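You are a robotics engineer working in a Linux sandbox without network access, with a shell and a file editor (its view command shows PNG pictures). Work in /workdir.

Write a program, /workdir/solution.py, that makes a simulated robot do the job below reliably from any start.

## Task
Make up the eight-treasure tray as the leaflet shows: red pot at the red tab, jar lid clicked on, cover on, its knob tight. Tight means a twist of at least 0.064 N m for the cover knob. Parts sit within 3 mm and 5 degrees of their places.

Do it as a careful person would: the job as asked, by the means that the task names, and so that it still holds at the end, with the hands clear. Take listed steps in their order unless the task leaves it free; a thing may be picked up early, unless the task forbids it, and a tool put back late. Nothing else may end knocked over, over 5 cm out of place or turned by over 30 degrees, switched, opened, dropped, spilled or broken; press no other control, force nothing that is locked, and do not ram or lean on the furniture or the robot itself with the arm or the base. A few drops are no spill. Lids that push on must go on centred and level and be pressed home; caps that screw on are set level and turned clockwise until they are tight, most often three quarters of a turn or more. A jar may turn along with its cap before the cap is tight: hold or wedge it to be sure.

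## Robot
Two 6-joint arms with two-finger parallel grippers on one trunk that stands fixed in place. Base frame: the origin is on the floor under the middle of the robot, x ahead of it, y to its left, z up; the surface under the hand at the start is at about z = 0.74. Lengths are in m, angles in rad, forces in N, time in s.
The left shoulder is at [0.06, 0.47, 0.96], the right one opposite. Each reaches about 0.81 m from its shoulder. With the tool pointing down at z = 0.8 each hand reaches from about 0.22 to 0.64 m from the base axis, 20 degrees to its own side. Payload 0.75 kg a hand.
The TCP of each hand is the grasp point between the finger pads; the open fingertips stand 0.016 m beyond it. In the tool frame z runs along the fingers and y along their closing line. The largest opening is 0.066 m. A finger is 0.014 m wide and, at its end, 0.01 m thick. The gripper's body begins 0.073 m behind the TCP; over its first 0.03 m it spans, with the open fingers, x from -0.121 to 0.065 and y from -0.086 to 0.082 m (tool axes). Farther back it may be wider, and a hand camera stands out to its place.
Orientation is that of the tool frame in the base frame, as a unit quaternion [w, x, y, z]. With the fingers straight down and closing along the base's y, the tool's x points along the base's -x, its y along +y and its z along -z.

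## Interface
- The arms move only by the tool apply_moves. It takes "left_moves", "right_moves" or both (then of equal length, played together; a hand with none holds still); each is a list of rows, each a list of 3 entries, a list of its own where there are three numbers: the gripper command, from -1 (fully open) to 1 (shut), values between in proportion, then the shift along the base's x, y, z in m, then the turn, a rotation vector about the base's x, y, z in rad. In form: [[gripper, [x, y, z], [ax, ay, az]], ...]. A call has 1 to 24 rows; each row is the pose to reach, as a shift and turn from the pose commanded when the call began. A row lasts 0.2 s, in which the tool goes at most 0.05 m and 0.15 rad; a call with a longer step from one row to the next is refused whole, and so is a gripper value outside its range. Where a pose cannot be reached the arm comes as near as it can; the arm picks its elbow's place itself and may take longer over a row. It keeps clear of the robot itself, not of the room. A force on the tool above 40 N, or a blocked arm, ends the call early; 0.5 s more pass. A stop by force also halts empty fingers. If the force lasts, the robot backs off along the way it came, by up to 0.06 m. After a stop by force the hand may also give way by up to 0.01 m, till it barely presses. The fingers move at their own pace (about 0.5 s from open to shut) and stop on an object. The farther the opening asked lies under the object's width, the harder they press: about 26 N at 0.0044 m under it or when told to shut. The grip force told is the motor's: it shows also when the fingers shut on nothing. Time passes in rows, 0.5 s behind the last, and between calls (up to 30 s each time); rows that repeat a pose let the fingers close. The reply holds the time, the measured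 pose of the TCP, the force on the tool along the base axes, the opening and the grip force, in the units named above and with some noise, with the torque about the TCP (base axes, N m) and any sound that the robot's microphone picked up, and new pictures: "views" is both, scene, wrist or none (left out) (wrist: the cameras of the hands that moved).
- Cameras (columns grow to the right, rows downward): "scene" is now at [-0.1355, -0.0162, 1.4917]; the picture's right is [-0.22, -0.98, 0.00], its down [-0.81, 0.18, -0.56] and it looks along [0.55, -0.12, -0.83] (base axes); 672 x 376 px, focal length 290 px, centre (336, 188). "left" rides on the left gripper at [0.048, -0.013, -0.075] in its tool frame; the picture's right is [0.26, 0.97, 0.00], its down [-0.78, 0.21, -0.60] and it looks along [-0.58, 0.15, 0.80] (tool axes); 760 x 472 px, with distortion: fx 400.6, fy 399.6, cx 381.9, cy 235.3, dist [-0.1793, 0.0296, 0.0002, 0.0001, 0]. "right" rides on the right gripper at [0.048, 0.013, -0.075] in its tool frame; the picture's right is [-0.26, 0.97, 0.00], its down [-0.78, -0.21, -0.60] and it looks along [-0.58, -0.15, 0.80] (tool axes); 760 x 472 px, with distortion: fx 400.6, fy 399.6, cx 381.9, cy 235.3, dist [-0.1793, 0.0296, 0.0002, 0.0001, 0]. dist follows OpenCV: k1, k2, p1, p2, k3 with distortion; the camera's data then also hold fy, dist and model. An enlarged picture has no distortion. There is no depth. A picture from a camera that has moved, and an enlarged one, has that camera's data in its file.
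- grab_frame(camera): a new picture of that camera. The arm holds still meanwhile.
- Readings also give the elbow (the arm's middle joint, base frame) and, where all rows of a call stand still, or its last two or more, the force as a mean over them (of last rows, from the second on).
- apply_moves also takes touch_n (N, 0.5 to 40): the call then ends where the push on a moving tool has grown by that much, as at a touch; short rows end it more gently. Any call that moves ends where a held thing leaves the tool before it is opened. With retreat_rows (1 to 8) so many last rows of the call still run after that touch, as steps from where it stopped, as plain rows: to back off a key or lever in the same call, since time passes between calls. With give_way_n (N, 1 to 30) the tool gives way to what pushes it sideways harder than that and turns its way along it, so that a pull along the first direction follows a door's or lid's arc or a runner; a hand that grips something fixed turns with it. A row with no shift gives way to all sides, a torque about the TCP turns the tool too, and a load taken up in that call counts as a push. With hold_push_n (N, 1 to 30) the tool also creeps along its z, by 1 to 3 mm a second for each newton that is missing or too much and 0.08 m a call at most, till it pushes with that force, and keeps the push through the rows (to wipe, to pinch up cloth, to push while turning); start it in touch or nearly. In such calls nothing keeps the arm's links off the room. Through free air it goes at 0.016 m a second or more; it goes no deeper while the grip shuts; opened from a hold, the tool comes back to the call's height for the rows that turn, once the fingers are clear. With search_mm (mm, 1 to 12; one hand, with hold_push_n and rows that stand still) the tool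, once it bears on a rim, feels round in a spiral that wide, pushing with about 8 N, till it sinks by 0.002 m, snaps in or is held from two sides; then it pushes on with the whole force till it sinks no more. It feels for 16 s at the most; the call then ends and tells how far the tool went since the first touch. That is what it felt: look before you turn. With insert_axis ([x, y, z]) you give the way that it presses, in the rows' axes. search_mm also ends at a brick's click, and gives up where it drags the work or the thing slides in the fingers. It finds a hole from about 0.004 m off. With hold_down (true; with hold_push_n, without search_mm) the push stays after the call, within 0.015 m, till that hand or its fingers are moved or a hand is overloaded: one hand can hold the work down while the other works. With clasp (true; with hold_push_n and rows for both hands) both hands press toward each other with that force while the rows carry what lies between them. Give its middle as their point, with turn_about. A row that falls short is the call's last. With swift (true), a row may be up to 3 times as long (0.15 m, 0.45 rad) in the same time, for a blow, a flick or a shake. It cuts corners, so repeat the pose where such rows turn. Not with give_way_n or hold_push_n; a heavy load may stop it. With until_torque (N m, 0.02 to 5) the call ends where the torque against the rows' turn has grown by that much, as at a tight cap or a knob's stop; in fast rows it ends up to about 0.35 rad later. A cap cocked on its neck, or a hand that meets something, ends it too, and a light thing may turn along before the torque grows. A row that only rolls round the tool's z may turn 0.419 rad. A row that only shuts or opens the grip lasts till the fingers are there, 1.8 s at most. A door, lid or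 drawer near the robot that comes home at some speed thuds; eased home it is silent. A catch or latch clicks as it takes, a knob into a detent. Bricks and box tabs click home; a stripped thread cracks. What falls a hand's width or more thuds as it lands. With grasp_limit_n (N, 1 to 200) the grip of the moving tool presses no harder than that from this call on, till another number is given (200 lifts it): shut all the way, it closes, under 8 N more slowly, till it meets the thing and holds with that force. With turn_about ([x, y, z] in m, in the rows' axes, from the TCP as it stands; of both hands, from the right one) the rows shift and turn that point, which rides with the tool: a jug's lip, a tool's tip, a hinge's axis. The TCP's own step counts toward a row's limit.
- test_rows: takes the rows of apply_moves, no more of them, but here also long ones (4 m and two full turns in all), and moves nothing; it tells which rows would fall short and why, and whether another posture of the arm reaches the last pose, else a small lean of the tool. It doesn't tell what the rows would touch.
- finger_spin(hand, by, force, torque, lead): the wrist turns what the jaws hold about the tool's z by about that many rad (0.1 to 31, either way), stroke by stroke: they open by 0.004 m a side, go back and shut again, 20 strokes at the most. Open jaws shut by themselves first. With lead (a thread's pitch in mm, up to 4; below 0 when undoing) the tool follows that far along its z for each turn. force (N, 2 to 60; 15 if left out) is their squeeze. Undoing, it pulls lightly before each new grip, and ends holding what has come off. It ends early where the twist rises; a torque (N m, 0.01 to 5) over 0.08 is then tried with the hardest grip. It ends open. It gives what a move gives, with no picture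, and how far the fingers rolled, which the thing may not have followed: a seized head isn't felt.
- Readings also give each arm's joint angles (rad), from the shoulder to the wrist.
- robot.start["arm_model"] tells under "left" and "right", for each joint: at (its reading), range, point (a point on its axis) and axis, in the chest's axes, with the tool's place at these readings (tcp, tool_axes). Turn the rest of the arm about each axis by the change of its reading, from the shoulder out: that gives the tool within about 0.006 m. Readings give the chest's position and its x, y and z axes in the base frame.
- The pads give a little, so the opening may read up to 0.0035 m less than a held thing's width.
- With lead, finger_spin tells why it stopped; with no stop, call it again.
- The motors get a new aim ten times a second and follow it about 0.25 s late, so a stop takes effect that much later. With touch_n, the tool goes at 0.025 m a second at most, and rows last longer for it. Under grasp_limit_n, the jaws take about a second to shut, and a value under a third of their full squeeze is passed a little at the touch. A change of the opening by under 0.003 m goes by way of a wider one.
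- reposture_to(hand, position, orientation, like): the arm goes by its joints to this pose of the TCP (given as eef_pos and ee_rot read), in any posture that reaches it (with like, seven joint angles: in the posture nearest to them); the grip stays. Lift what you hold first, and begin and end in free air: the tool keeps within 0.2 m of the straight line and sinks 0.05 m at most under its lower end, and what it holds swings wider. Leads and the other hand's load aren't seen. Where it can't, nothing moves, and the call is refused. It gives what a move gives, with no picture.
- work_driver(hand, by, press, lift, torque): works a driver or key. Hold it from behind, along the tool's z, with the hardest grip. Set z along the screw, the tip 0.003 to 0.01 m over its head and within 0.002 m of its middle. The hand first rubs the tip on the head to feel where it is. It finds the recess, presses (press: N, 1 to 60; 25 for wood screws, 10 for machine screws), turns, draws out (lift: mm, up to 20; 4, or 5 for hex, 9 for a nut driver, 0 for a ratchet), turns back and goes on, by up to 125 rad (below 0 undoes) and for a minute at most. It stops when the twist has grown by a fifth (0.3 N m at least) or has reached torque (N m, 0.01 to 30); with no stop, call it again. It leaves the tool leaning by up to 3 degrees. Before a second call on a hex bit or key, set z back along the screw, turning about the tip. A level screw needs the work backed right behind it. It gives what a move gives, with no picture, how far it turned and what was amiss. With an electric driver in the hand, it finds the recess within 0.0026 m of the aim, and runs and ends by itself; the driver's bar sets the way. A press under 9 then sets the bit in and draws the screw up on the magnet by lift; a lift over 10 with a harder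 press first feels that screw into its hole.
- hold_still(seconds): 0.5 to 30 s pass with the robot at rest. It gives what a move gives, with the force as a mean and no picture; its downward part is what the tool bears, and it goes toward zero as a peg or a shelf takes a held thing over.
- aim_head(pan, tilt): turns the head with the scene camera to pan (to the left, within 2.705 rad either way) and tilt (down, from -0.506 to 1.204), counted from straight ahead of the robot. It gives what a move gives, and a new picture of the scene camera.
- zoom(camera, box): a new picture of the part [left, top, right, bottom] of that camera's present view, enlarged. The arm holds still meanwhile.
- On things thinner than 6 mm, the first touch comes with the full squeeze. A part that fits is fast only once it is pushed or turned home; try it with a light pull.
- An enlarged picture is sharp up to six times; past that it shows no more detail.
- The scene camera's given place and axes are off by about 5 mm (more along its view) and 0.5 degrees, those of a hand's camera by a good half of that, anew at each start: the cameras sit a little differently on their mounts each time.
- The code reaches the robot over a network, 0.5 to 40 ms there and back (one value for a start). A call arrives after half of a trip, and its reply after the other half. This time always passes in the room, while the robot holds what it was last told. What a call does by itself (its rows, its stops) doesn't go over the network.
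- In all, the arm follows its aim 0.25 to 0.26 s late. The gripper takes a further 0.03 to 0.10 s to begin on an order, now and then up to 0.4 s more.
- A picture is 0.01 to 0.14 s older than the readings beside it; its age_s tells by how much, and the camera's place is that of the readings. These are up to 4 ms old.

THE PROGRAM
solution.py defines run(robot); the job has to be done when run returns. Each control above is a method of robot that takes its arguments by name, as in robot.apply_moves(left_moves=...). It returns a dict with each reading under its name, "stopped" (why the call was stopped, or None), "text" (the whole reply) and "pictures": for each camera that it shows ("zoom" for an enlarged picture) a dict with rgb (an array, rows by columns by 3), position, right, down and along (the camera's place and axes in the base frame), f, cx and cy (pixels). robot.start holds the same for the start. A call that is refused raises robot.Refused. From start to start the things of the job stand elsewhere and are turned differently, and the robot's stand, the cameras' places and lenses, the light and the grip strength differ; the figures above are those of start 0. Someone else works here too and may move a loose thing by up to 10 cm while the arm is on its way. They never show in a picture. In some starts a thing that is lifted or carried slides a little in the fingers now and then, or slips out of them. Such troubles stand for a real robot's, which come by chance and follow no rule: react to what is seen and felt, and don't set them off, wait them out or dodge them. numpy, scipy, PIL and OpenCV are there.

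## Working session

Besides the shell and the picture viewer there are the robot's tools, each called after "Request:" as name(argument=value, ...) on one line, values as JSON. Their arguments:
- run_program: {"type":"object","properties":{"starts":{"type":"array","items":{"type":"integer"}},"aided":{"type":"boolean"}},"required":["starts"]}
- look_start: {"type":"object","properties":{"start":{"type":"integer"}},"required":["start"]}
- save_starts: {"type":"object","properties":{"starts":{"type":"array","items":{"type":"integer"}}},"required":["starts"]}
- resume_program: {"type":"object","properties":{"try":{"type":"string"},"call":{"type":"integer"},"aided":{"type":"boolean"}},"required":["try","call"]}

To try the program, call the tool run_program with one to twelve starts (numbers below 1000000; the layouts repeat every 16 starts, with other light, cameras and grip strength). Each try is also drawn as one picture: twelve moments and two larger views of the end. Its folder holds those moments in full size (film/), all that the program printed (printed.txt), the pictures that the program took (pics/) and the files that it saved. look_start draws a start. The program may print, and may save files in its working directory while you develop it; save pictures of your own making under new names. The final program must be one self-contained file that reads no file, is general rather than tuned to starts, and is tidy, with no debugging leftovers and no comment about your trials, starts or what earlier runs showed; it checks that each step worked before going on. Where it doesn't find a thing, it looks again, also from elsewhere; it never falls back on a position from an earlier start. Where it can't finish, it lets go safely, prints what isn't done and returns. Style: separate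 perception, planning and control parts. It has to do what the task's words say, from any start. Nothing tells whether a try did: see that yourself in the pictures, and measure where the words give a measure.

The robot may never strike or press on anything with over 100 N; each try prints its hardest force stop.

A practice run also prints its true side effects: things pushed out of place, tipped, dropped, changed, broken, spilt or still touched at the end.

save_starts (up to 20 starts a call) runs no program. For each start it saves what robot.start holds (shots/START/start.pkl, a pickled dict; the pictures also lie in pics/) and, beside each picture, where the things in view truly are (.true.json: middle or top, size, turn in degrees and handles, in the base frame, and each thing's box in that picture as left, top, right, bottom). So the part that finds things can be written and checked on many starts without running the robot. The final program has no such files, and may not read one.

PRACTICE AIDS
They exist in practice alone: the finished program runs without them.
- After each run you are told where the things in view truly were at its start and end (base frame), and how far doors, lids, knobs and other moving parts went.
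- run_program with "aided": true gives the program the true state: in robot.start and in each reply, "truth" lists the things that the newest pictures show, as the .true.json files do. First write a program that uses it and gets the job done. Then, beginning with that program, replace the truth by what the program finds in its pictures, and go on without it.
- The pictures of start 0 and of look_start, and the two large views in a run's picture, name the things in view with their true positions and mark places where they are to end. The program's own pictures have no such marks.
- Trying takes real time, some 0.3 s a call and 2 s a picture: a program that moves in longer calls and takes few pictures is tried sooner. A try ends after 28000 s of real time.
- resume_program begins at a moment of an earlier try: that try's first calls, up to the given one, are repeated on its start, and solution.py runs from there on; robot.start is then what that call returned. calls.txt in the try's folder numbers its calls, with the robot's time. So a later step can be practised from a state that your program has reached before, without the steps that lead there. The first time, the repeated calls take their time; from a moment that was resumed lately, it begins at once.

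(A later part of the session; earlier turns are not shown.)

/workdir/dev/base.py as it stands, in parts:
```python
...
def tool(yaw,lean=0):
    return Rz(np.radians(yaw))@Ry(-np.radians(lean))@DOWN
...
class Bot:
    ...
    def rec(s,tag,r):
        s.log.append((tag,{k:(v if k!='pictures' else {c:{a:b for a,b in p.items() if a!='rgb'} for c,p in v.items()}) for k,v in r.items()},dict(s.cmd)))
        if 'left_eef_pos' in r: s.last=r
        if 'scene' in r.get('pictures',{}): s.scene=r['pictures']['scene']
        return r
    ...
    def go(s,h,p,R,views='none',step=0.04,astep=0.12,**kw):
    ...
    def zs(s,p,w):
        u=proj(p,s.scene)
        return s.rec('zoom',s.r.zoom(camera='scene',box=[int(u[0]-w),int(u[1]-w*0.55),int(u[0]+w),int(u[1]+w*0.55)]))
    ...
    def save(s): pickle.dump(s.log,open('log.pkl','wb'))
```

Request:
run_program(starts=[0])

```text
start 0: the program ran to its end; ended at 37 s after 21 calls; force stops 0; side effects: none; picture: runs/003_start0/film.png
truly, at the start (base frame, m): lacquer tray middle [0.505, -0.025, 0.755], turned -90.0 degrees; red snack pot middle [0.316, -0.135, 0.765], turned -88.0 degrees; teal snack pot middle [0.432, -0.239, 0.765], turned -85.0 degrees; orange snack pot middle [0.304, 0.333, 0.765], turned 84.0 degrees; purple snack pot middle [0.312, 0.098, 0.765], turned -92.0 degrees; yellow snack pot middle [0.578, -0.262, 0.765], turned 5.0 degrees; blue snack pot middle [0.33, -0.017, 0.765], turned -94.0 degrees; pink snack pot middle [0.315, -0.263, 0.765], turned -80.0 degrees; green snack pot middle [0.328, 0.225, 0.765], turned -88.0 degrees; seed jar middle [0.342, -0.38, 0.763], turned -100.0 degrees; tray cover middle [0.506, 0.247, 0.767], turned -91.0 degrees; jar lid middle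 [0.476, -0.346, 0.746], turned 91.0 degrees; cover knob middle [0.61, -0.359, 0.753], turned 167.0 degrees; side board middle [0.47, -0.57, 0.795], turned -90.0 degrees; sign board middle [0.554, -0.57, 0.813], turned -90.0 degrees; side board middle [0.512, -0.57, 0.795], turned -90.0 degrees
truly, at the end (base frame, m): lacquer tray middle [0.505, -0.025, 0.755], turned -90.0 degrees; red snack pot middle [0.316, -0.135, 0.765], turned -88.0 degrees; teal snack pot middle [0.432, -0.239, 0.765], turned -85.0 degrees; orange snack pot middle [0.304, 0.333, 0.765], turned 84.0 degrees; purple snack pot middle [0.312, 0.098, 0.765], turned -92.0 degrees; yellow snack pot middle [0.578, -0.262, 0.765], turned 5.0 degrees; blue snack pot middle [0.33, -0.017, 0.765], turned -94.0 degrees; pink snack pot middle [0.315, -0.263, 0.765], turned -80.0 degrees; green snack pot middle [0.328, 0.225, 0.765], turned -88.0 degrees; seed jar middle [0.342, -0.38, 0.763], turned -100.0 degrees; tray cover middle [0.506, 0.247, 0.767], turned -91.0 degrees; jar lid middle [0.476, -0.346, 0.746], turned 91.0 degrees; cover knob middle [0.61, -0.359, 0.753], turned 167.0 degrees; leaflet middle [0.748, -0.005, 0.873], turned -90.0 degrees; express label middle [0.437, 0.58, 0.815], turned -90.0 degrees
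truly, parts that move: gift box right inner wall turns from 90 (shut) to 0 (open) degrees: 0 at the start, 0 to 0 on the way, 0 at the end
left cmd [0.33 0.42 1.  ] err mm [ 1.7 -2.3  5.8] deg [-0.7  0.2  0.3] F [2.0, -0.5, 0.7] q [0.183, -0.253, 0.0, 2.025, 0.012, 1.372, 0.185] None
right cmd [ 0.36 -0.12  1.  ] err mm [-2.7 -1.5  2.4] deg [-0.5 -0.3  0.5] F [-3.1, -3.0, -0.8] q [0.867, 0.351, 0.0, 1.285, -0.009, 1.508, 0.86] None
right cmd [ 0.36 -0.12  1.  ] err mm [-1.4 -0.2  0.5] deg [ 0.1  1.4 -0.3] F [-3.3, -3.3, -1.2] q [0.855, 0.367, 0.0, 1.265, 0.019, 1.524, -0.71] None
right cmd [ 0.36 -0.12  1.  ] err mm [ 1.  -3.9  0.5] deg [-1.  -0.2  0.5] F [-0.6, -2.5, -0.3] q [1.169, 0.145, 0.0, 1.838, -0.986, 1.016, 1.641] None
right cmd [ 0.36 -0.12  1.  ] err mm [-3.7 -0.9  0.5] deg [0.4 1.2 0.4] F [-3.0, -1.4, -1.1] q [0.602, 0.091, 0.0, 1.864, 0.869, 0.899, -1.433] None
right cmd [ 0.36 -0.12  1.  ] err mm [ 1.  -3.3  0.6] deg [-0.8  2.3 -0.7] F [-2.8, -3.6, -1.8] q [0.846, 0.38, 0.0, 1.243, 0.021, 1.553, -2.11] None
right cmd [ 0.36 -0.12  0.97] err mm [ 2.8 -1.7 -3.2] deg [-0.6 -0.2  0.2] F [2.3, 2.5, 0.5] q [0.859, 0.38, 0.0, 1.356, -0.01, 1.41, 0.857] None
left cmd [0.36 0.18 1.  ] err mm [-2.2  3.4  0.2] deg [ 0.1  2.  -0.6] F [-1.6, 0.7, -0.4] q [0.415, 0.009, 0.0, 2.014, 1.0, 1.007, -1.667] None
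right cmd [ 0.36 -0.12  0.97] err mm [-2.2 -0.8 -2.7] deg [-0.1  1.5 -0.2] F [-1.6, 0.0, -1.1] q [0.857, 0.38, 0.0, 1.356, 0.019, 1.422, -0.716] None
right cmd [ 0.36 -0.12  0.97] err mm [ 1.2 -3.5  1.1] deg [-1.9 -0.3  0.3] F [-3.3, -3.0, 0.0] q [0.866, 0.38, 0.0, 1.342, -0.024, 1.44, 1.913] None
right grip 1 0.0002 20.7 None
```

```bash
cd /workdir; ls runs/003_start0/ runs/003_start0/pics | tr '\n' ' '; cat > dev/mont.py <<'EOF'
import sys, cv2, numpy as np, glob
def mont(files,out,cols=2,scale=1.0,gamma=1.0,label=True):
    ims=[cv2.imread(f) if isinstance(f,str) else f for f in files]
    H=max(i.shape[0] for i in ims); W=max(i.shape[1] for i in ims)
    o=[]
    for f,i in zip(files,ims):
        if gamma!=1: i=(255*(i/255.)**gamma).astype(np.uint8)
        t=np.zeros((H,W,3),np.uint8); t[:i.shape[0],:i.shape[1]]=i
        if scale!=1: t=cv2.resize(t,None,fx=scale,fy=scale,interpolation=cv2.INTER_AREA if scale<1 else cv2.INTER_CUBIC)
        if label and isinstance(f,str): cv2.putText(t,f.split('/')[-1][:-4],(4,14),0,0.45,(0,255,255),1)
        o.append(t)
    while len(o)%cols: o.append(np.zeros_like(o[0]))
    cv2.imwrite(out,np.vstack([np.hstack(o[r:r+cols]) for r in range(0,len(o),cols)]))
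if __name__=='__main__':
    mont(sys.argv[5:],sys.argv[1],int(sys.argv[2]),float(sys.argv[3]),float(sys.argv[4]))
EOF
python3 dev/mont.py tmp/a.png 2 1 0.5 runs/003_start0/pics/*zoom.png;  python3 dev/mont.py tmp/b.png 2 1 0.5 $(ls runs/003_start0/pics/*{left,right}.png | grep -v 000_)
```

```text
runs/003_start0/: calls.txt film film.png log.pkl pics printed.txt solution.py  runs/003_start0/pics: 000_left.json 000_left.png 000_right.json 000_right.png 000_scene.json 000_scene.png 003_zoom.json 003_zoom.png 006_zoom.json 006_zoom.png 008_zoom.json 008_zoom.png 011_zoom.json 011_zoom.png 013_zoom.json 013_zoom.png 017_left.json 017_left.png 020_left.json 020_left.png 022_left.json 022_left.png 025_left.json 025_left.png 026_right.json 026_right.png 
```

View /workdir/tmp/a.png

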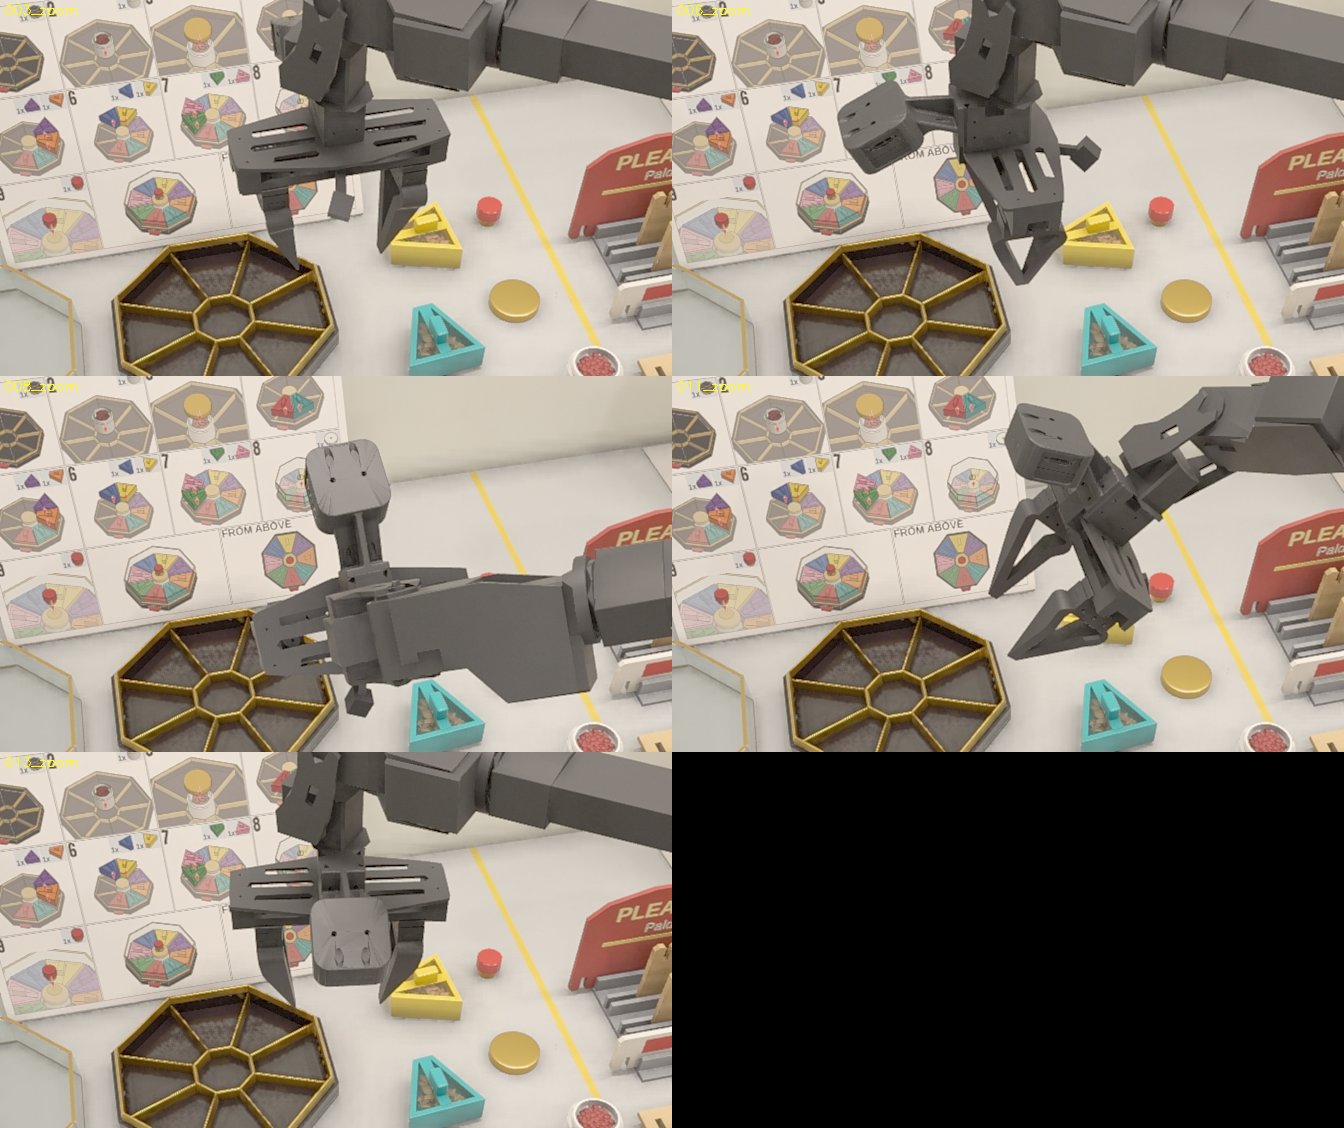

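View /workdir/tmp/b.png

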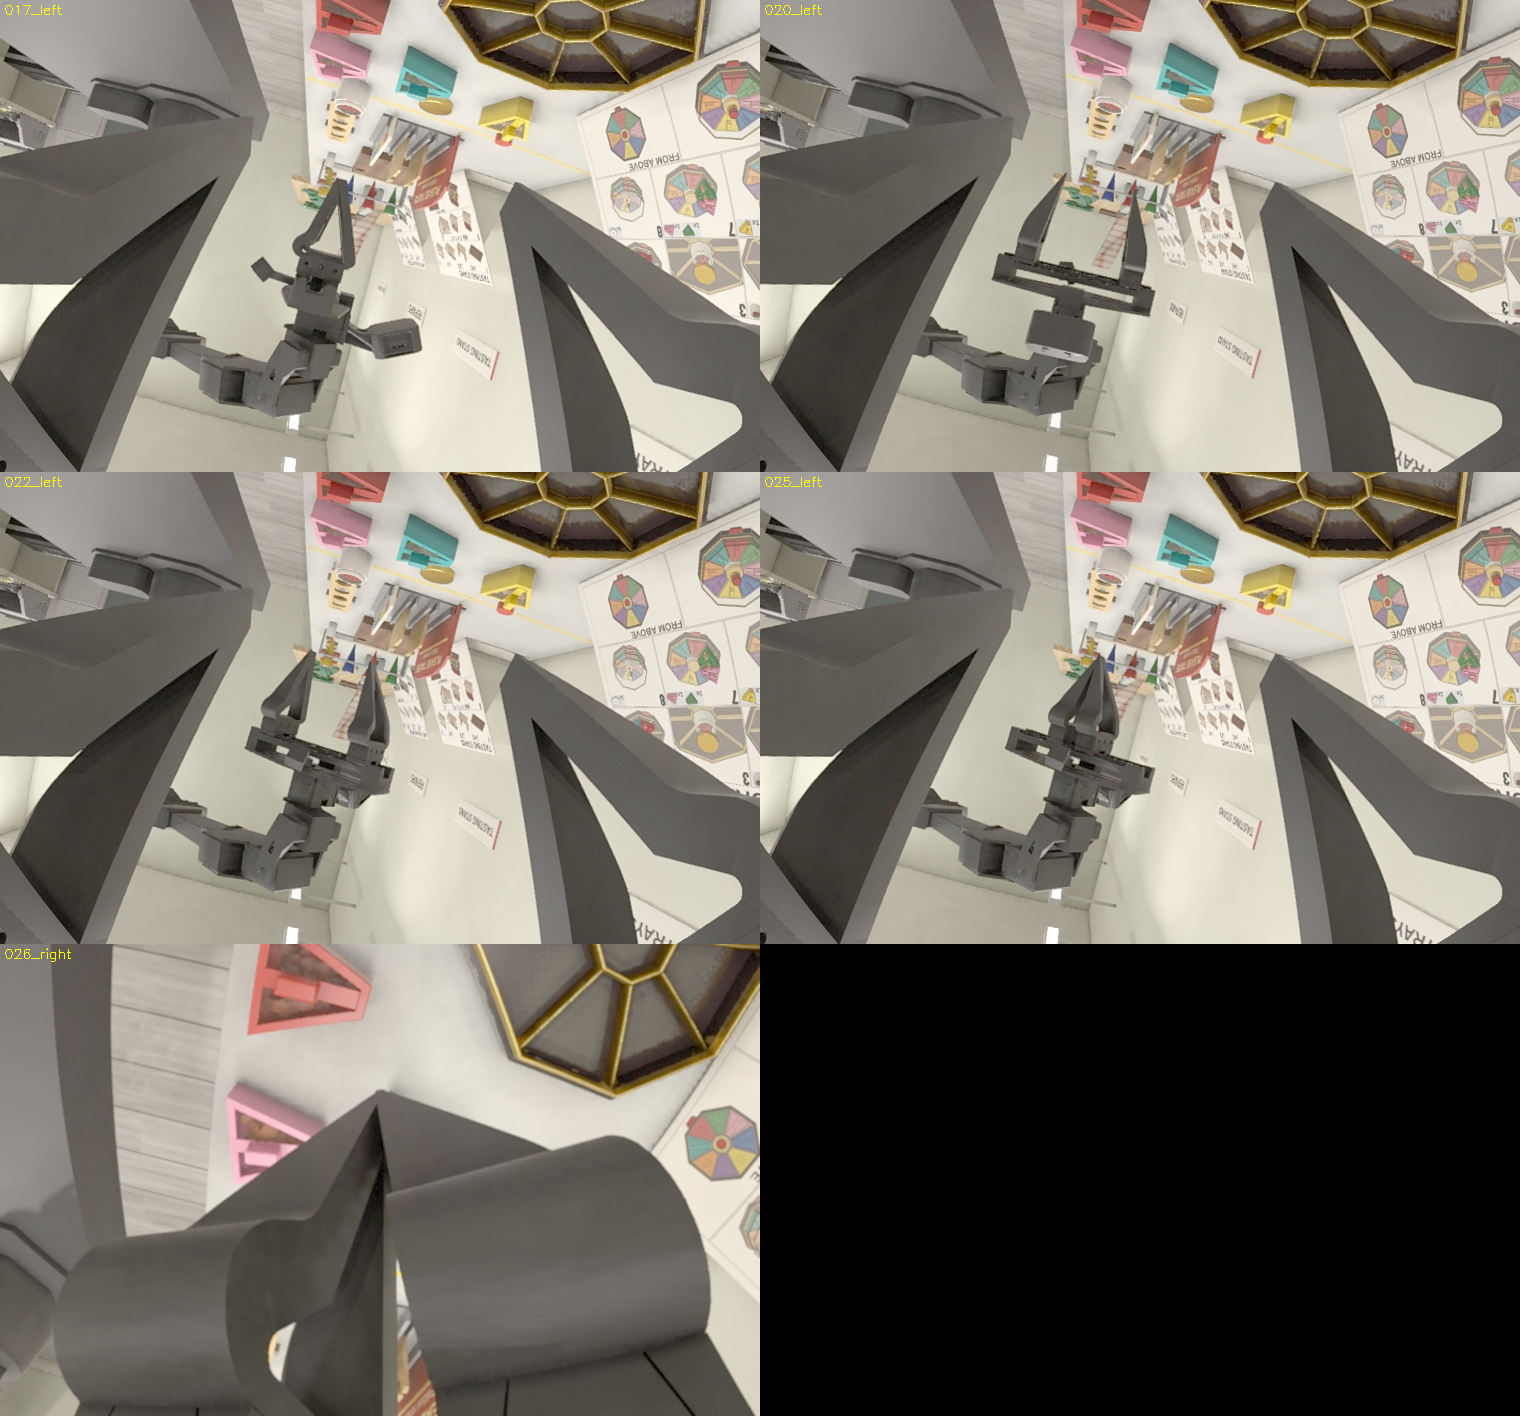

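```bash
cd /workdir; cat >> dev/base.py <<'EOF'
CAM={'left':np.array([0.048,-0.013,-0.075]),'right':np.array([0.048,0.013,-0.075])}
def view_pose(h,target,dist,yaw,lean):
    R=tool(yaw,lean)
    d=np.array([0,0,0.0])-CAM[h]; d/=np.linalg.norm(d)
    return np.array(target)-R@(d*dist+CAM[h]),R
def hz(b,h,box): return b.rec('zoom',b.r.zoom(camera=h,box=box))
EOF
cat > dev/e3.py <<'EOF'
def run(robot):
    b=Bot(robot)
    b.go('left',[0.33,0.42,1.0],tool(0))
    def v(h,t,d,yaw,lean,z=None):
        p,R=view_pose(h,t,d,yaw,lean)
        q=b.cmd[h][0].copy()
        if np.linalg.norm(q[:2]-p[:2])>0.12:
            b.go(h,[q[0],q[1],0.95],b.cmd[h][1]); b.go(h,[p[0],p[1],0.95],R)
        b.go(h,p,R,views='wrist')
        if z: hz(b,h,z)
    red=[0.316,-0.135,0.775]
    for yaw,lean in ((0,-20),(0,25),(50,30),(110,25),(170,-10),(90,-20)):
        v('right',red,0.17,yaw,lean)
    T=[0.5135,-0.025,0.76]
    for d,yaw,lean in ((0.36,45,-10),(0.36,0,0),(0.36,90,5),(0.2,45,20),(0.2,20,20)):
        v('right',T,d,yaw,lean)
    v('right',[0.41,-0.025,0.765],0.16,20,30,[250,100,510,262])
    Z=[250,110,510,272]
    v('right',[0.342,-0.38,0.775],0.17,0,35,Z)
    v('right',[0.342,-0.38,0.775],0.17,0,-15,Z)
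    v('right',[0.476,-0.346,0.75],0.2,20,30,Z)
    v('right',[0.61,-0.359,0.755],0.2,20,38,[310,150,450,237])
    v('right',[0.61,-0.359,0.755],0.2,20,-10,[310,150,450,237])
    b.go('right',[0.45,-0.33,1.0],tool(0))
    C=[0.506,0.247,0.79]
    v('left',C,0.14,-20,45,[310,150,450,237])
    v('left',C,0.14,-20,0,[310,150,450,237])
    v('left',C,0.36,-20,0)
    v('left',[0.39,0.247,0.765],0.2,-10,35,Z)
    b.go('left',[0.33,0.42,1.0],tool(0))
    b.go('right',[0.35,-0.5,1.0],tool(0))
    for p in (T,C,red,[0.432,-0.239,0.765],[0.578,-0.262,0.765],[0.342,-0.38,0.775],[0.304,0.333,0.765]):
        b.zs(p,56)
    b.save()
EOF
cat dev/base.py dev/e3.py > solution.py
```

```text
(no output)
```

Request:
run_program(starts=[0], aided=true)

```text
start 0: the program ran to its end; ended at 59 s after 55 calls; force stops 1, the hardest at 47 N; side effects: none; picture: runs/004_start0/film.png
truly, at the start (base frame, m): lacquer tray middle [0.505, -0.025, 0.755], turned -90.0 degrees; red snack pot middle [0.316, -0.135, 0.765], turned -88.0 degrees; teal snack pot middle [0.432, -0.239, 0.765], turned -85.0 degrees; orange snack pot middle [0.304, 0.333, 0.765], turned 84.0 degrees; purple snack pot middle [0.312, 0.098, 0.765], turned -92.0 degrees; yellow snack pot middle [0.578, -0.262, 0.765], turned 5.0 degrees; blue snack pot middle [0.33, -0.017, 0.765], turned -94.0 degrees; pink snack pot middle [0.315, -0.263, 0.765], turned -80.0 degrees; green snack pot middle [0.328, 0.225, 0.765], turned -88.0 degrees; seed jar middle [0.342, -0.38, 0.763], turned -100.0 degrees; tray cover middle [0.506, 0.247, 0.767], turned -91.0 degrees; jar lid middle [0.476, -0.346, 0.746], turned 91.0 degrees; cover knob middle [0.61, -0.359, 0.753], turned 167.0 degrees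; side board middle [0.47, -0.57, 0.795], turned -90.0 degrees; sign board middle [0.554, -0.57, 0.813], turned -90.0 degrees; side board middle [0.512, -0.57, 0.795], turned -90.0 degrees
truly, at the end (base frame, m): lacquer tray middle [0.505, -0.025, 0.755], turned -90.0 degrees; red snack pot middle [0.316, -0.135, 0.765], turned -88.0 degrees; teal snack pot middle [0.432, -0.239, 0.765], turned -85.0 degrees; orange snack pot middle [0.304, 0.333, 0.765], turned 84.0 degrees; purple snack pot middle [0.312, 0.098, 0.765], turned -92.0 degrees; yellow snack pot middle [0.578, -0.262, 0.765], turned 5.0 degrees; blue snack pot middle [0.33, -0.017, 0.765], turned -94.0 degrees; pink snack pot middle [0.337, -0.252, 0.765], turned -81.0 degrees; green snack pot middle [0.328, 0.225, 0.765], turned -88.0 degrees; seed jar middle [0.342, -0.38, 0.763], turned -100.0 degrees; tray cover middle [0.506, 0.246, 0.767], turned -91.0 degrees; jar lid middle [0.476, -0.346, 0.746], turned 91.0 degrees; cover knob middle [0.61, -0.359, 0.753], turned 167.0 degrees; cone shelf middle [0.331, -0.57, 0.757], turned -90.0 degrees; shelf rest middle [0.331, -0.57, 0.747], turned -90.0 degrees; express label middle [0.437, 0.58, 0.815], turned -90.0 degrees
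truly, parts that move: gift box right inner wall turns from 90 (shut) to 0 (open) degrees: 0 at the start, 0 to 0 on the way, 0 at the end
97 -0.3641  0.8001] err mm [-3.8 87.3  2.4] deg [-42.2 -35.5  73.5] F [-0.7, -1.9, 12.0] q [0.576, 0.309, 0.0, 2.58, -3.047, 0.578, 1.655] None
right cmd [ 0.3797 -0.3641  0.95  ] err mm [-12.6  85.2 -43. ] deg [-41.9 -34.1  75.7] F [-0.3, 1.1, -1.3] q [0.576, -0.15, 0.0, 2.539, -2.484, 0.058, 1.058] None
right cmd [ 0.5081 -0.3792  0.95  ] err mm [-110.    99.5  -38.1] deg [-50.  -31.8  70.3] F [-1.9, -0.4, 0.5] q [0.517, -0.086, 0.0, 2.471, -3.054, 0.082, 1.583] None
right cmd [ 0.5081 -0.3792  0.7911] err mm [-105.3   99.9   26.2] deg [-51.2 -32.2  69.1] F [0.1, -0.4, 1.8] q [0.525, 0.284, 0.0, 2.515, -3.067, 0.511, 1.611] None
right cmd [ 0.5652 -0.3584  0.8555] err mm [-111.4  103.2   21.7] deg [15.7 -7.5 90.5] F [-2.3, -0.9, 0.4] q [0.457, 0.421, 0.0, 1.613, -3.035, -1.098, 1.611] None
right cmd [ 0.45 -0.33  1.  ] err mm [-57.2  89.4 -39.4] deg [ 2.2 -9.5 98.7] F [3.8, 2.6, -0.4] q [0.567, 0.113, 0.0, 1.773, -3.06, -1.127, 1.951] None
left cmd [0.33 0.42 0.95] err mm [ 0.1 -1.2  9.6] deg [-1.  -0.5  0. ] F [-0.1, 0.0, 1.3] q [0.176, -0.22, 0.0, 2.154, 0.017, 1.199, 0.169] None
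left cmd [0.4581 0.2567 0.95  ] err mm [-3.9  4.2 -1.4] deg [-0.3  1.5 -0.2] F [-2.4, 1.5, 0.9] q [0.541, 0.002, 0.0, 2.159, -0.494, 0.255, 0.627] None
left cmd [0.4581 0.2567 0.8006] err mm [0.2 0.9 6.5] deg [-0.6  0.2 -0.4] F [0.3, -0.4, 0.5] q [0.545, 0.398, 0.0, 2.257, -2.731, 0.316, 2.889] None
left cmd [0.4785 0.2493 0.8317] err mm [-23.8   9.  -31.8] deg [-12.9 -33.6  -0.7] F [0.8, -0.4, -0.5] q [0.534, 0.394, 0.0, 2.176, -2.037, 0.106, 2.182] None
left cmd [0.4785 0.2493 0.95  ] err mm [-20.3   8.7 -35.3] deg [-12.9 -33.4  -0.7] F [-0.1, -0.3, -1.6] q [0.531, 0.108, 0.0, 2.086, -0.276, 0.342, 0.4] None
left cmd [0.3573 0.2596 0.95  ] err mm [-13.4   7.5 -24. ] deg [-13.3 -34.5  -0.3] F [2.9, -1.6, -0.4] q [0.747, -0.213, 0.0, 2.428, -0.63, 0.386, 0.918] None
left cmd [0.3573 0.2596 1.015 ] err mm [-17.8   9.2 -29.4] deg [-12.6 -34.1  -0.1] F [-0.8, 0.7, -1.2] q [0.759, -0.34, 0.0, 2.309, -0.41, 0.621, 0.675] None
left cmd [0.2881 0.2488 0.8064] err mm [-1.6  7.2 29. ] deg [ -5.2 -28.8  -3. ] F [0.7, -0.1, 0.9] q [1.288, 0.353, 0.0, 2.714, -2.04, 1.087, 3.053] None
left cmd [0.33 0.42 1.  ] err mm [-4.2  6.3 23. ] deg [ -2.2 -29.3  -2.2] F [-1.7, -0.4, -2.0] q [0.202, -0.618, 0.0, 2.328, -0.066, 0.923, 0.188] None
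right cmd [ 0.35 -0.5   1.  ] err mm [-58.7  90.2 -30.4] deg [  2.2 -10.2  98.6] F [2.6, 0.6, -0.1] q [0.148, -0.419, 0.0, 2.299, -3.004, -1.168, 1.518] None
```

```bash
cd /workdir; cut -c1-220 runs/004_start0/printed.txt | head -42; ls runs/004_start0/pics/*.png | xargs -n1 basename | tr '\n' ' '
```

```text
left cmd [0.33 0.42 1.  ] err mm [ 2.1 -1.9  6. ] deg [-0.8  0.1  0.2] F [2.1, -0.5, 0.7] q [0.178, -0.253, 0.0, 2.023, 0.014, 1.372, 0.178] None
right cmd [ 0.4713 -0.3162  0.95  ] err mm [0.3 0.1 5.8] deg [ 0.3 -0.6 -0. ] F [-0.5, 0.8, 1.3] q [0.358, 0.318, 0.0, 1.492, 0.002, 1.344, 0.353] None
right cmd [ 0.2987 -0.1234  0.95  ] err mm [ 0.1 -5.2  2.2] deg [-0.6 -0.7  0.3] F [-3.0, -3.1, -0.9] q [0.846, 0.389, 0.0, 1.431, 0.241, 1.559, 0.81] None
right cmd [ 0.2987 -0.1234  0.8523] err mm [ 3.5 -1.1  6.2] deg [-0.5 -1.1 -0.4] F [0.8, 0.4, 0.9] q [0.845, 0.517, 0.0, 1.555, 0.251, 1.306, 0.757] None
right cmd [ 0.2491 -0.1234  0.8174] err mm [ 2.5 -2.9  2.9] deg [-0.4 -0.8 -0.2] F [0.6, 1.3, -0.6] q [1.276, 0.349, 0.0, 2.053, -0.675, 0.731, 1.787] None
right cmd [ 0.262  -0.1814  0.8114] err mm [-1.7 -0.4  2.4] deg [0.  0.3 0.7] F [0.6, 2.2, -1.3] q [0.991, 0.148, 0.0, 2.475, -1.609, 0.049, 1.702] None
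right cmd [ 0.328  -0.2018  0.8174] err mm [-4.7 -0.4  4.8] deg [0.2 1.5 0. ] F [-2.2, -0.9, 0.9] q [0.565, 0.323, 0.0, 2.089, -2.48, -0.77, 1.299] None
right cmd [ 0.344  -0.1517  0.8481] err mm [ -5.9 -19.1  -6.5] deg [  6.9  11.4 -18.1] F [-1.5, -2.1, -0.4] q [0.791, 0.36, 0.0, 1.852, -3.061, -0.901, 1.236] None
right cmd [ 0.3044 -0.1523  0.8523] err mm [ 29.1 -18.7 -14.8] deg [22.8  8.  48.5] F [2.8, 1.6, -0.7] q [0.801, 0.36, 0.0, 1.869, -3.063, -0.881, 1.468] None
right cmd [ 0.3044 -0.1523  0.95  ] err mm [ 25.5 -16.9 -20.1] deg [23.4  9.  49.1] F [-0.6, 1.0, -1.4] q [0.801, 0.209, 0.0, 1.744, -3.06, -1.166, 1.477] None
right cmd [ 0.4133 -0.0701  0.95  ] err mm [  1.2 -34.4 -13.3] deg [ 17.3 -13.1  60. ] F [-2.9, -1.5, 0.0] q [0.771, 0.431, 0.0, 1.395, -3.06, -1.119, 2.051] None
right cmd [ 0.4133 -0.0701  1.0066] err mm [  2.4 -33.2 -27.6] deg [ 17.3 -11.9  59.8] F [0.4, 0.2, -1.1] q [0.77, 0.422, 0.0, 1.264, -3.061, -1.279, 2.065] None
right cmd [0.3695 0.014  0.985 ] err mm [  47.7 -109.4   -5.2] deg [  3.8 -14.7  97.7] F [4.3, 3.3, 0.0] q [0.78, 0.417, 0.0, 1.276, -3.063, -1.229, 2.187] None
right cmd [0.3695 0.014  0.95  ] err mm [  47.4 -110.     6.6] deg [  3.8 -15.9  97.3] F [0.5, 0.6, 0.9] q [0.78, 0.415, 0.0, 1.358, -3.06, -1.129, 2.187] None
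right cmd [ 0.4745 -0.1881  0.95  ] err mm [  42.4 -106.     6.9] deg [17.9 -3.4 96.9] F [-5.0, -0.8, -1.4] q [0.26, 0.639, 0.0, 1.0, -2.871, -1.703, 0.124] None
right cmd [ 0.4745 -0.1881  0.9716] err mm [  42.7 -106.2    4.3] deg [18.1 -3.2 97.6] F [-5.2, -1.2, -1.3] q [0.26, 0.641, 0.0, 0.932, -2.871, -1.772, 0.129] None
right cmd [ 0.4411 -0.0749  0.8261] err mm [  45.5 -109.5    7.9] deg [ -8.9 -32.1  93.4] F [0.6, 0.2, 1.5] q [0.447, 0.529, 0.0, 1.689, -2.501, -0.661, 0.585] None
right cmd [ 0.4268 -0.0397  0.8261] err mm [  41.6 -110.3   -4. ] deg [-21.6 -23.8  93.8] F [3.5, 2.3, -1.9] q [0.623, 0.51, 0.0, 1.768, -2.864, -0.396, 1.426] None
right cmd [ 0.3487 -0.0365  0.7969] err mm [  43.7 -109.    -0.9] deg [-36.8 -29.5  87.1] F [2.0, 2.5, -2.5] q [0.791, 0.436, 0.0, 2.133, -2.69, 0.091, 1.34] None
right cmd [ 0.3487 -0.0365  0.95  ] err mm [  42.4 -110.6 -123.5] deg [-37.  -29.7  87. ] F [0.4, 0.8, -1.4] q [0.792, 0.346, 0.0, 2.142, -1.618, 0.044, 0.269] None
right cmd [ 0.2688 -0.3684  0.95  ] err mm [  85.    81.7 -113.7] deg [-50.7 -19.   93.9] F [1.7, 1.4, -2.3] q [0.567, 0.068, 0.0, 2.599, -3.067, 0.232, 1.649] None
right cmd [ 0.2688 -0.3684  0.8051] err mm [100.   89.9  -4.4] deg [-52.6 -23.9  90.2] F [1.1, 0.9, 5.4] q [0.578, 0.293, 0.0, 2.592, -3.063, 0.546, 1.674] stopped in row 4 (right hand): the force on the tool passed its 
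right cmd [ 0.318  -0.3684  0.8505] err mm [ 49.   88.3 -52.1] deg [ -8.6 -55.7 109.7] F [0.0, 0.0, 1.3] q [0.578, 0.281, 0.0, 2.58, -3.051, 0.48, 1.674] None
right cmd [ 0.3797 -0.3641  0.8001] err mm [-3.8 87.3  2.4] deg [-42.2 -35.5  73.5] F [-0.7, -1.9, 12.0] q [0.576, 0.309, 0.0, 2.58, -3.047, 0.578, 1.655] None
right cmd [ 0.3797 -0.3641  0.95  ] err mm [-12.6  85.2 -43. ] deg [-41.9 -34.1  75.7] F [-0.3, 1.1, -1.3] q [0.576, -0.15, 0.0, 2.539, -2.484, 0.058, 1.058] None
right cmd [ 0.5081 -0.3792  0.95  ] err mm [-110.    99.5  -38.1] deg [-50.  -31.8  70.3] F [-1.9, -0.4, 0.5] q [0.517, -0.086, 0.0, 2.471, -3.054, 0.082, 1.583] None
right cmd [ 0.5081 -0.3792  0.7911] err mm [-105.3   99.9   26.2] deg [-51.2 -32.2  69.1] F [0.1, -0.4, 1.8] q [0.525, 0.284, 0.0, 2.515, -3.067, 0.511, 1.611] None
right cmd [ 0.5652 -0.3584  0.8555] err mm [-111.4  103.2   21.7] deg [15.7 -7.5 90.5] F [-2.3, -0.9, 0.4] q [0.457, 0.421, 0.0, 1.613, -3.035, -1.098, 1.611] None
right cmd [ 0.45 -0.33  1.  ] err mm [-57.2  89.4 -39.4] deg [ 2.2 -9.5 98.7] F [3.8, 2.6, -0.4] q [0.567, 0.113, 0.0, 1.773, -3.06, -1.127, 1.951] None
left cmd [0.33 0.42 0.95] err mm [ 0.1 -1.2  9.6] deg [-1.  -0.5  0. ] F [-0.1, 0.0, 1.3] q [0.176, -0.22, 0.0, 2.154, 0.017, 1.199, 0.169] None
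left cmd [0.4581 0.2567 0.95  ] err mm [-3.9  4.2 -1.4] deg [-0.3  1.5 -0.2] F [-2.4, 1.5, 0.9] q [0.541, 0.002, 0.0, 2.159, -0.494, 0.255, 0.627] None
left cmd [0.4581 0.2567 0.8006] err mm [0.2 0.9 6.5] deg [-0.6  0.2 -0.4] F [0.3, -0.4, 0.5] q [0.545, 0.398, 0.0, 2.257, -2.731, 0.316, 2.889] None
left cmd [0.4785 0.2493 0.8317] err mm [-23.8   9.  -31.8] deg [-12.9 -33.6  -0.7] F [0.8, -0.4, -0.5] q [0.534, 0.394, 0.0, 2.176, -2.037, 0.106, 2.182] None
left cmd [0.4785 0.2493 0.95  ] err mm [-20.3   8.7 -35.3] deg [-12.9 -33.4  -0.7] F [-0.1, -0.3, -1.6] q [0.531, 0.108, 0.0, 2.086, -0.276, 0.342, 0.4] None
left cmd [0.3573 0.2596 0.95  ] err mm [-13.4   7.5 -24. ] deg [-13.3 -34.5  -0.3] F [2.9, -1.6, -0.4] q [0.747, -0.213, 0.0, 2.428, -0.63, 0.386, 0.918] None
left cmd [0.3573 0.2596 1.015 ] err mm [-17.8   9.2 -29.4] deg [-12.6 -34.1  -0.1] F [-0.8, 0.7, -1.2] q [0.759, -0.34, 0.0, 2.309, -0.41, 0.621, 0.675] None
left cmd [0.2881 0.2488 0.8064] err mm [-1.6  7.2 29. ] deg [ -5.2 -28.8  -3. ] F [0.7, -0.1, 0.9] q [1.288, 0.353, 0.0, 2.714, -2.04, 1.087, 3.053] None
left cmd [0.33 0.42 1.  ] err mm [-4.2  6.3 23. ] deg [ -2.2 -29.3  -2.2] F [-1.7, -0.4, -2.0] q [0.202, -0.618, 0.0, 2.328, -0.066, 0.923, 0.188] None
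right cmd [ 0.35 -0.5   1.  ] err mm [-58.7  90.2 -30.4] deg [  2.2 -10.2  98.6] F [2.6, 0.6, -0.1] q [0.148, -0.419, 0.0, 2.299, -3.004, -1.168, 1.518] None
000_left.png 000_right.png 000_scene.png 005_right.png 006_right.png 007_right.png 009_right.png 010_right.png 011_right.png 015_right.png 016_right.png 020_right.png 021_right.png 023_right.png 024_right.png 025_zoom.png 029_right.png 030_zoom.png 031_right.png 032_zoom.png 033_right.png 034_zoom.png 038_right.png 039_zoom.png 040_right.png 041_zoom.png 046_left.png 047_zoom.png 048_left.png 049_zoom.png 053_left.png 054_left.png 055_zoom.png 059_zoom.png 060_zoom.png 061_zoom.png 062_zoom.png 063_zoom.png 064_zoom.png 065_zoom.png 
```

```bash
cd /workdir; python3 - <<'EOF'
import pickle
L=pickle.load(open('runs/004_start0/log.pkl','rb'))
for i in (8,9,10,22,23):
    t=L[i][1]['text']
    print(i,L[i][1]['stopped'],'|',[l for l in t.split('\n') if not l.startswith(('left_','right_','chest','head','time'))])
    print([k for k in L[i][1] if not k.startswith(('left_','right_','chest','head','time'))])
EOF
P=runs/004_start0/pics; python3 dev/mont.py tmp/a.png 2 1 0.8 $P/{005,006,007,009,015,023}_right.png;  python3 dev/mont.py tmp/b.png 2 1 0.8 $P/{046_left,047_zoom,048_left,049_zoom,053_left,025_zoom}.png
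```

```text
8 None | ['right hand out of reach, approached as far as the arm can: row 8 (row 8: joint 4 at its end (1 is at the shoulder); short by 0.006 m and 0.14 rad)', "right joints allow a turn about the tool's z of: [1.745, -4.189]"]
['stopped', 'text', 'right hand out of reach, approached as far as the arm can', "right joints allow a turn about the tool's z of", 'truth', 'pictures']
9 None | ['right hand out of reach, approached as far as the arm can: row 3 (row 3: joint 4 at its end (1 is at the shoulder); short by 0.003 m and 0.14 rad)', "right joints allow a turn about the tool's z of: [1.571, -4.363]"]
['stopped', 'text', 'right hand out of reach, approached as far as the arm can', "right joints allow a turn about the tool's z of", 'truth', 'pictures']
10 None | ["right joints allow a turn about the tool's z of: [1.396, -4.538]"]
['stopped', 'text', "right joints allow a turn about the tool's z of", 'truth', 'pictures']
22 None | ['right hand out of reach, approached as far as the arm can: row 5 (row 5: joint 4 at its end (1 is at the shoulder); short by 0.039 m and 0.035 rad)', "right joints allow a turn about the tool's z of: [1.396, -4.712]"]
['stopped', 'text', 'right hand out of reach, approached as far as the arm can', "right joints allow a turn about the tool's z of", 'truth', 'pictures']
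23 stopped in row 4 (right hand): the force on the tool passed its limit at 47 N (the readings are from after the stop); the commanded pose is now the measured one | ['right hand out of reach, approached as far as the arm can: row 3 (row 3: joint 4 at its end (1 is at the shoulder); short by 0.013 m and 0.017 rad)', "right joints allow a turn about the tool's z of: [1.396, -4.712]", 'stops so far: 1, the hardest at 47 N', 'stopped in row 4 (right hand): the force on the tool passed its limit at 47 N (the readings are from after the stop); the commanded pose is now the measured one']
['stopped', 'text', 'right hand out of reach, approached as far as the arm can', "right joints allow a turn about the tool's z of", 'stops so far', 'stopped in row 4 (right hand)', 'truth', 'pictures']
```

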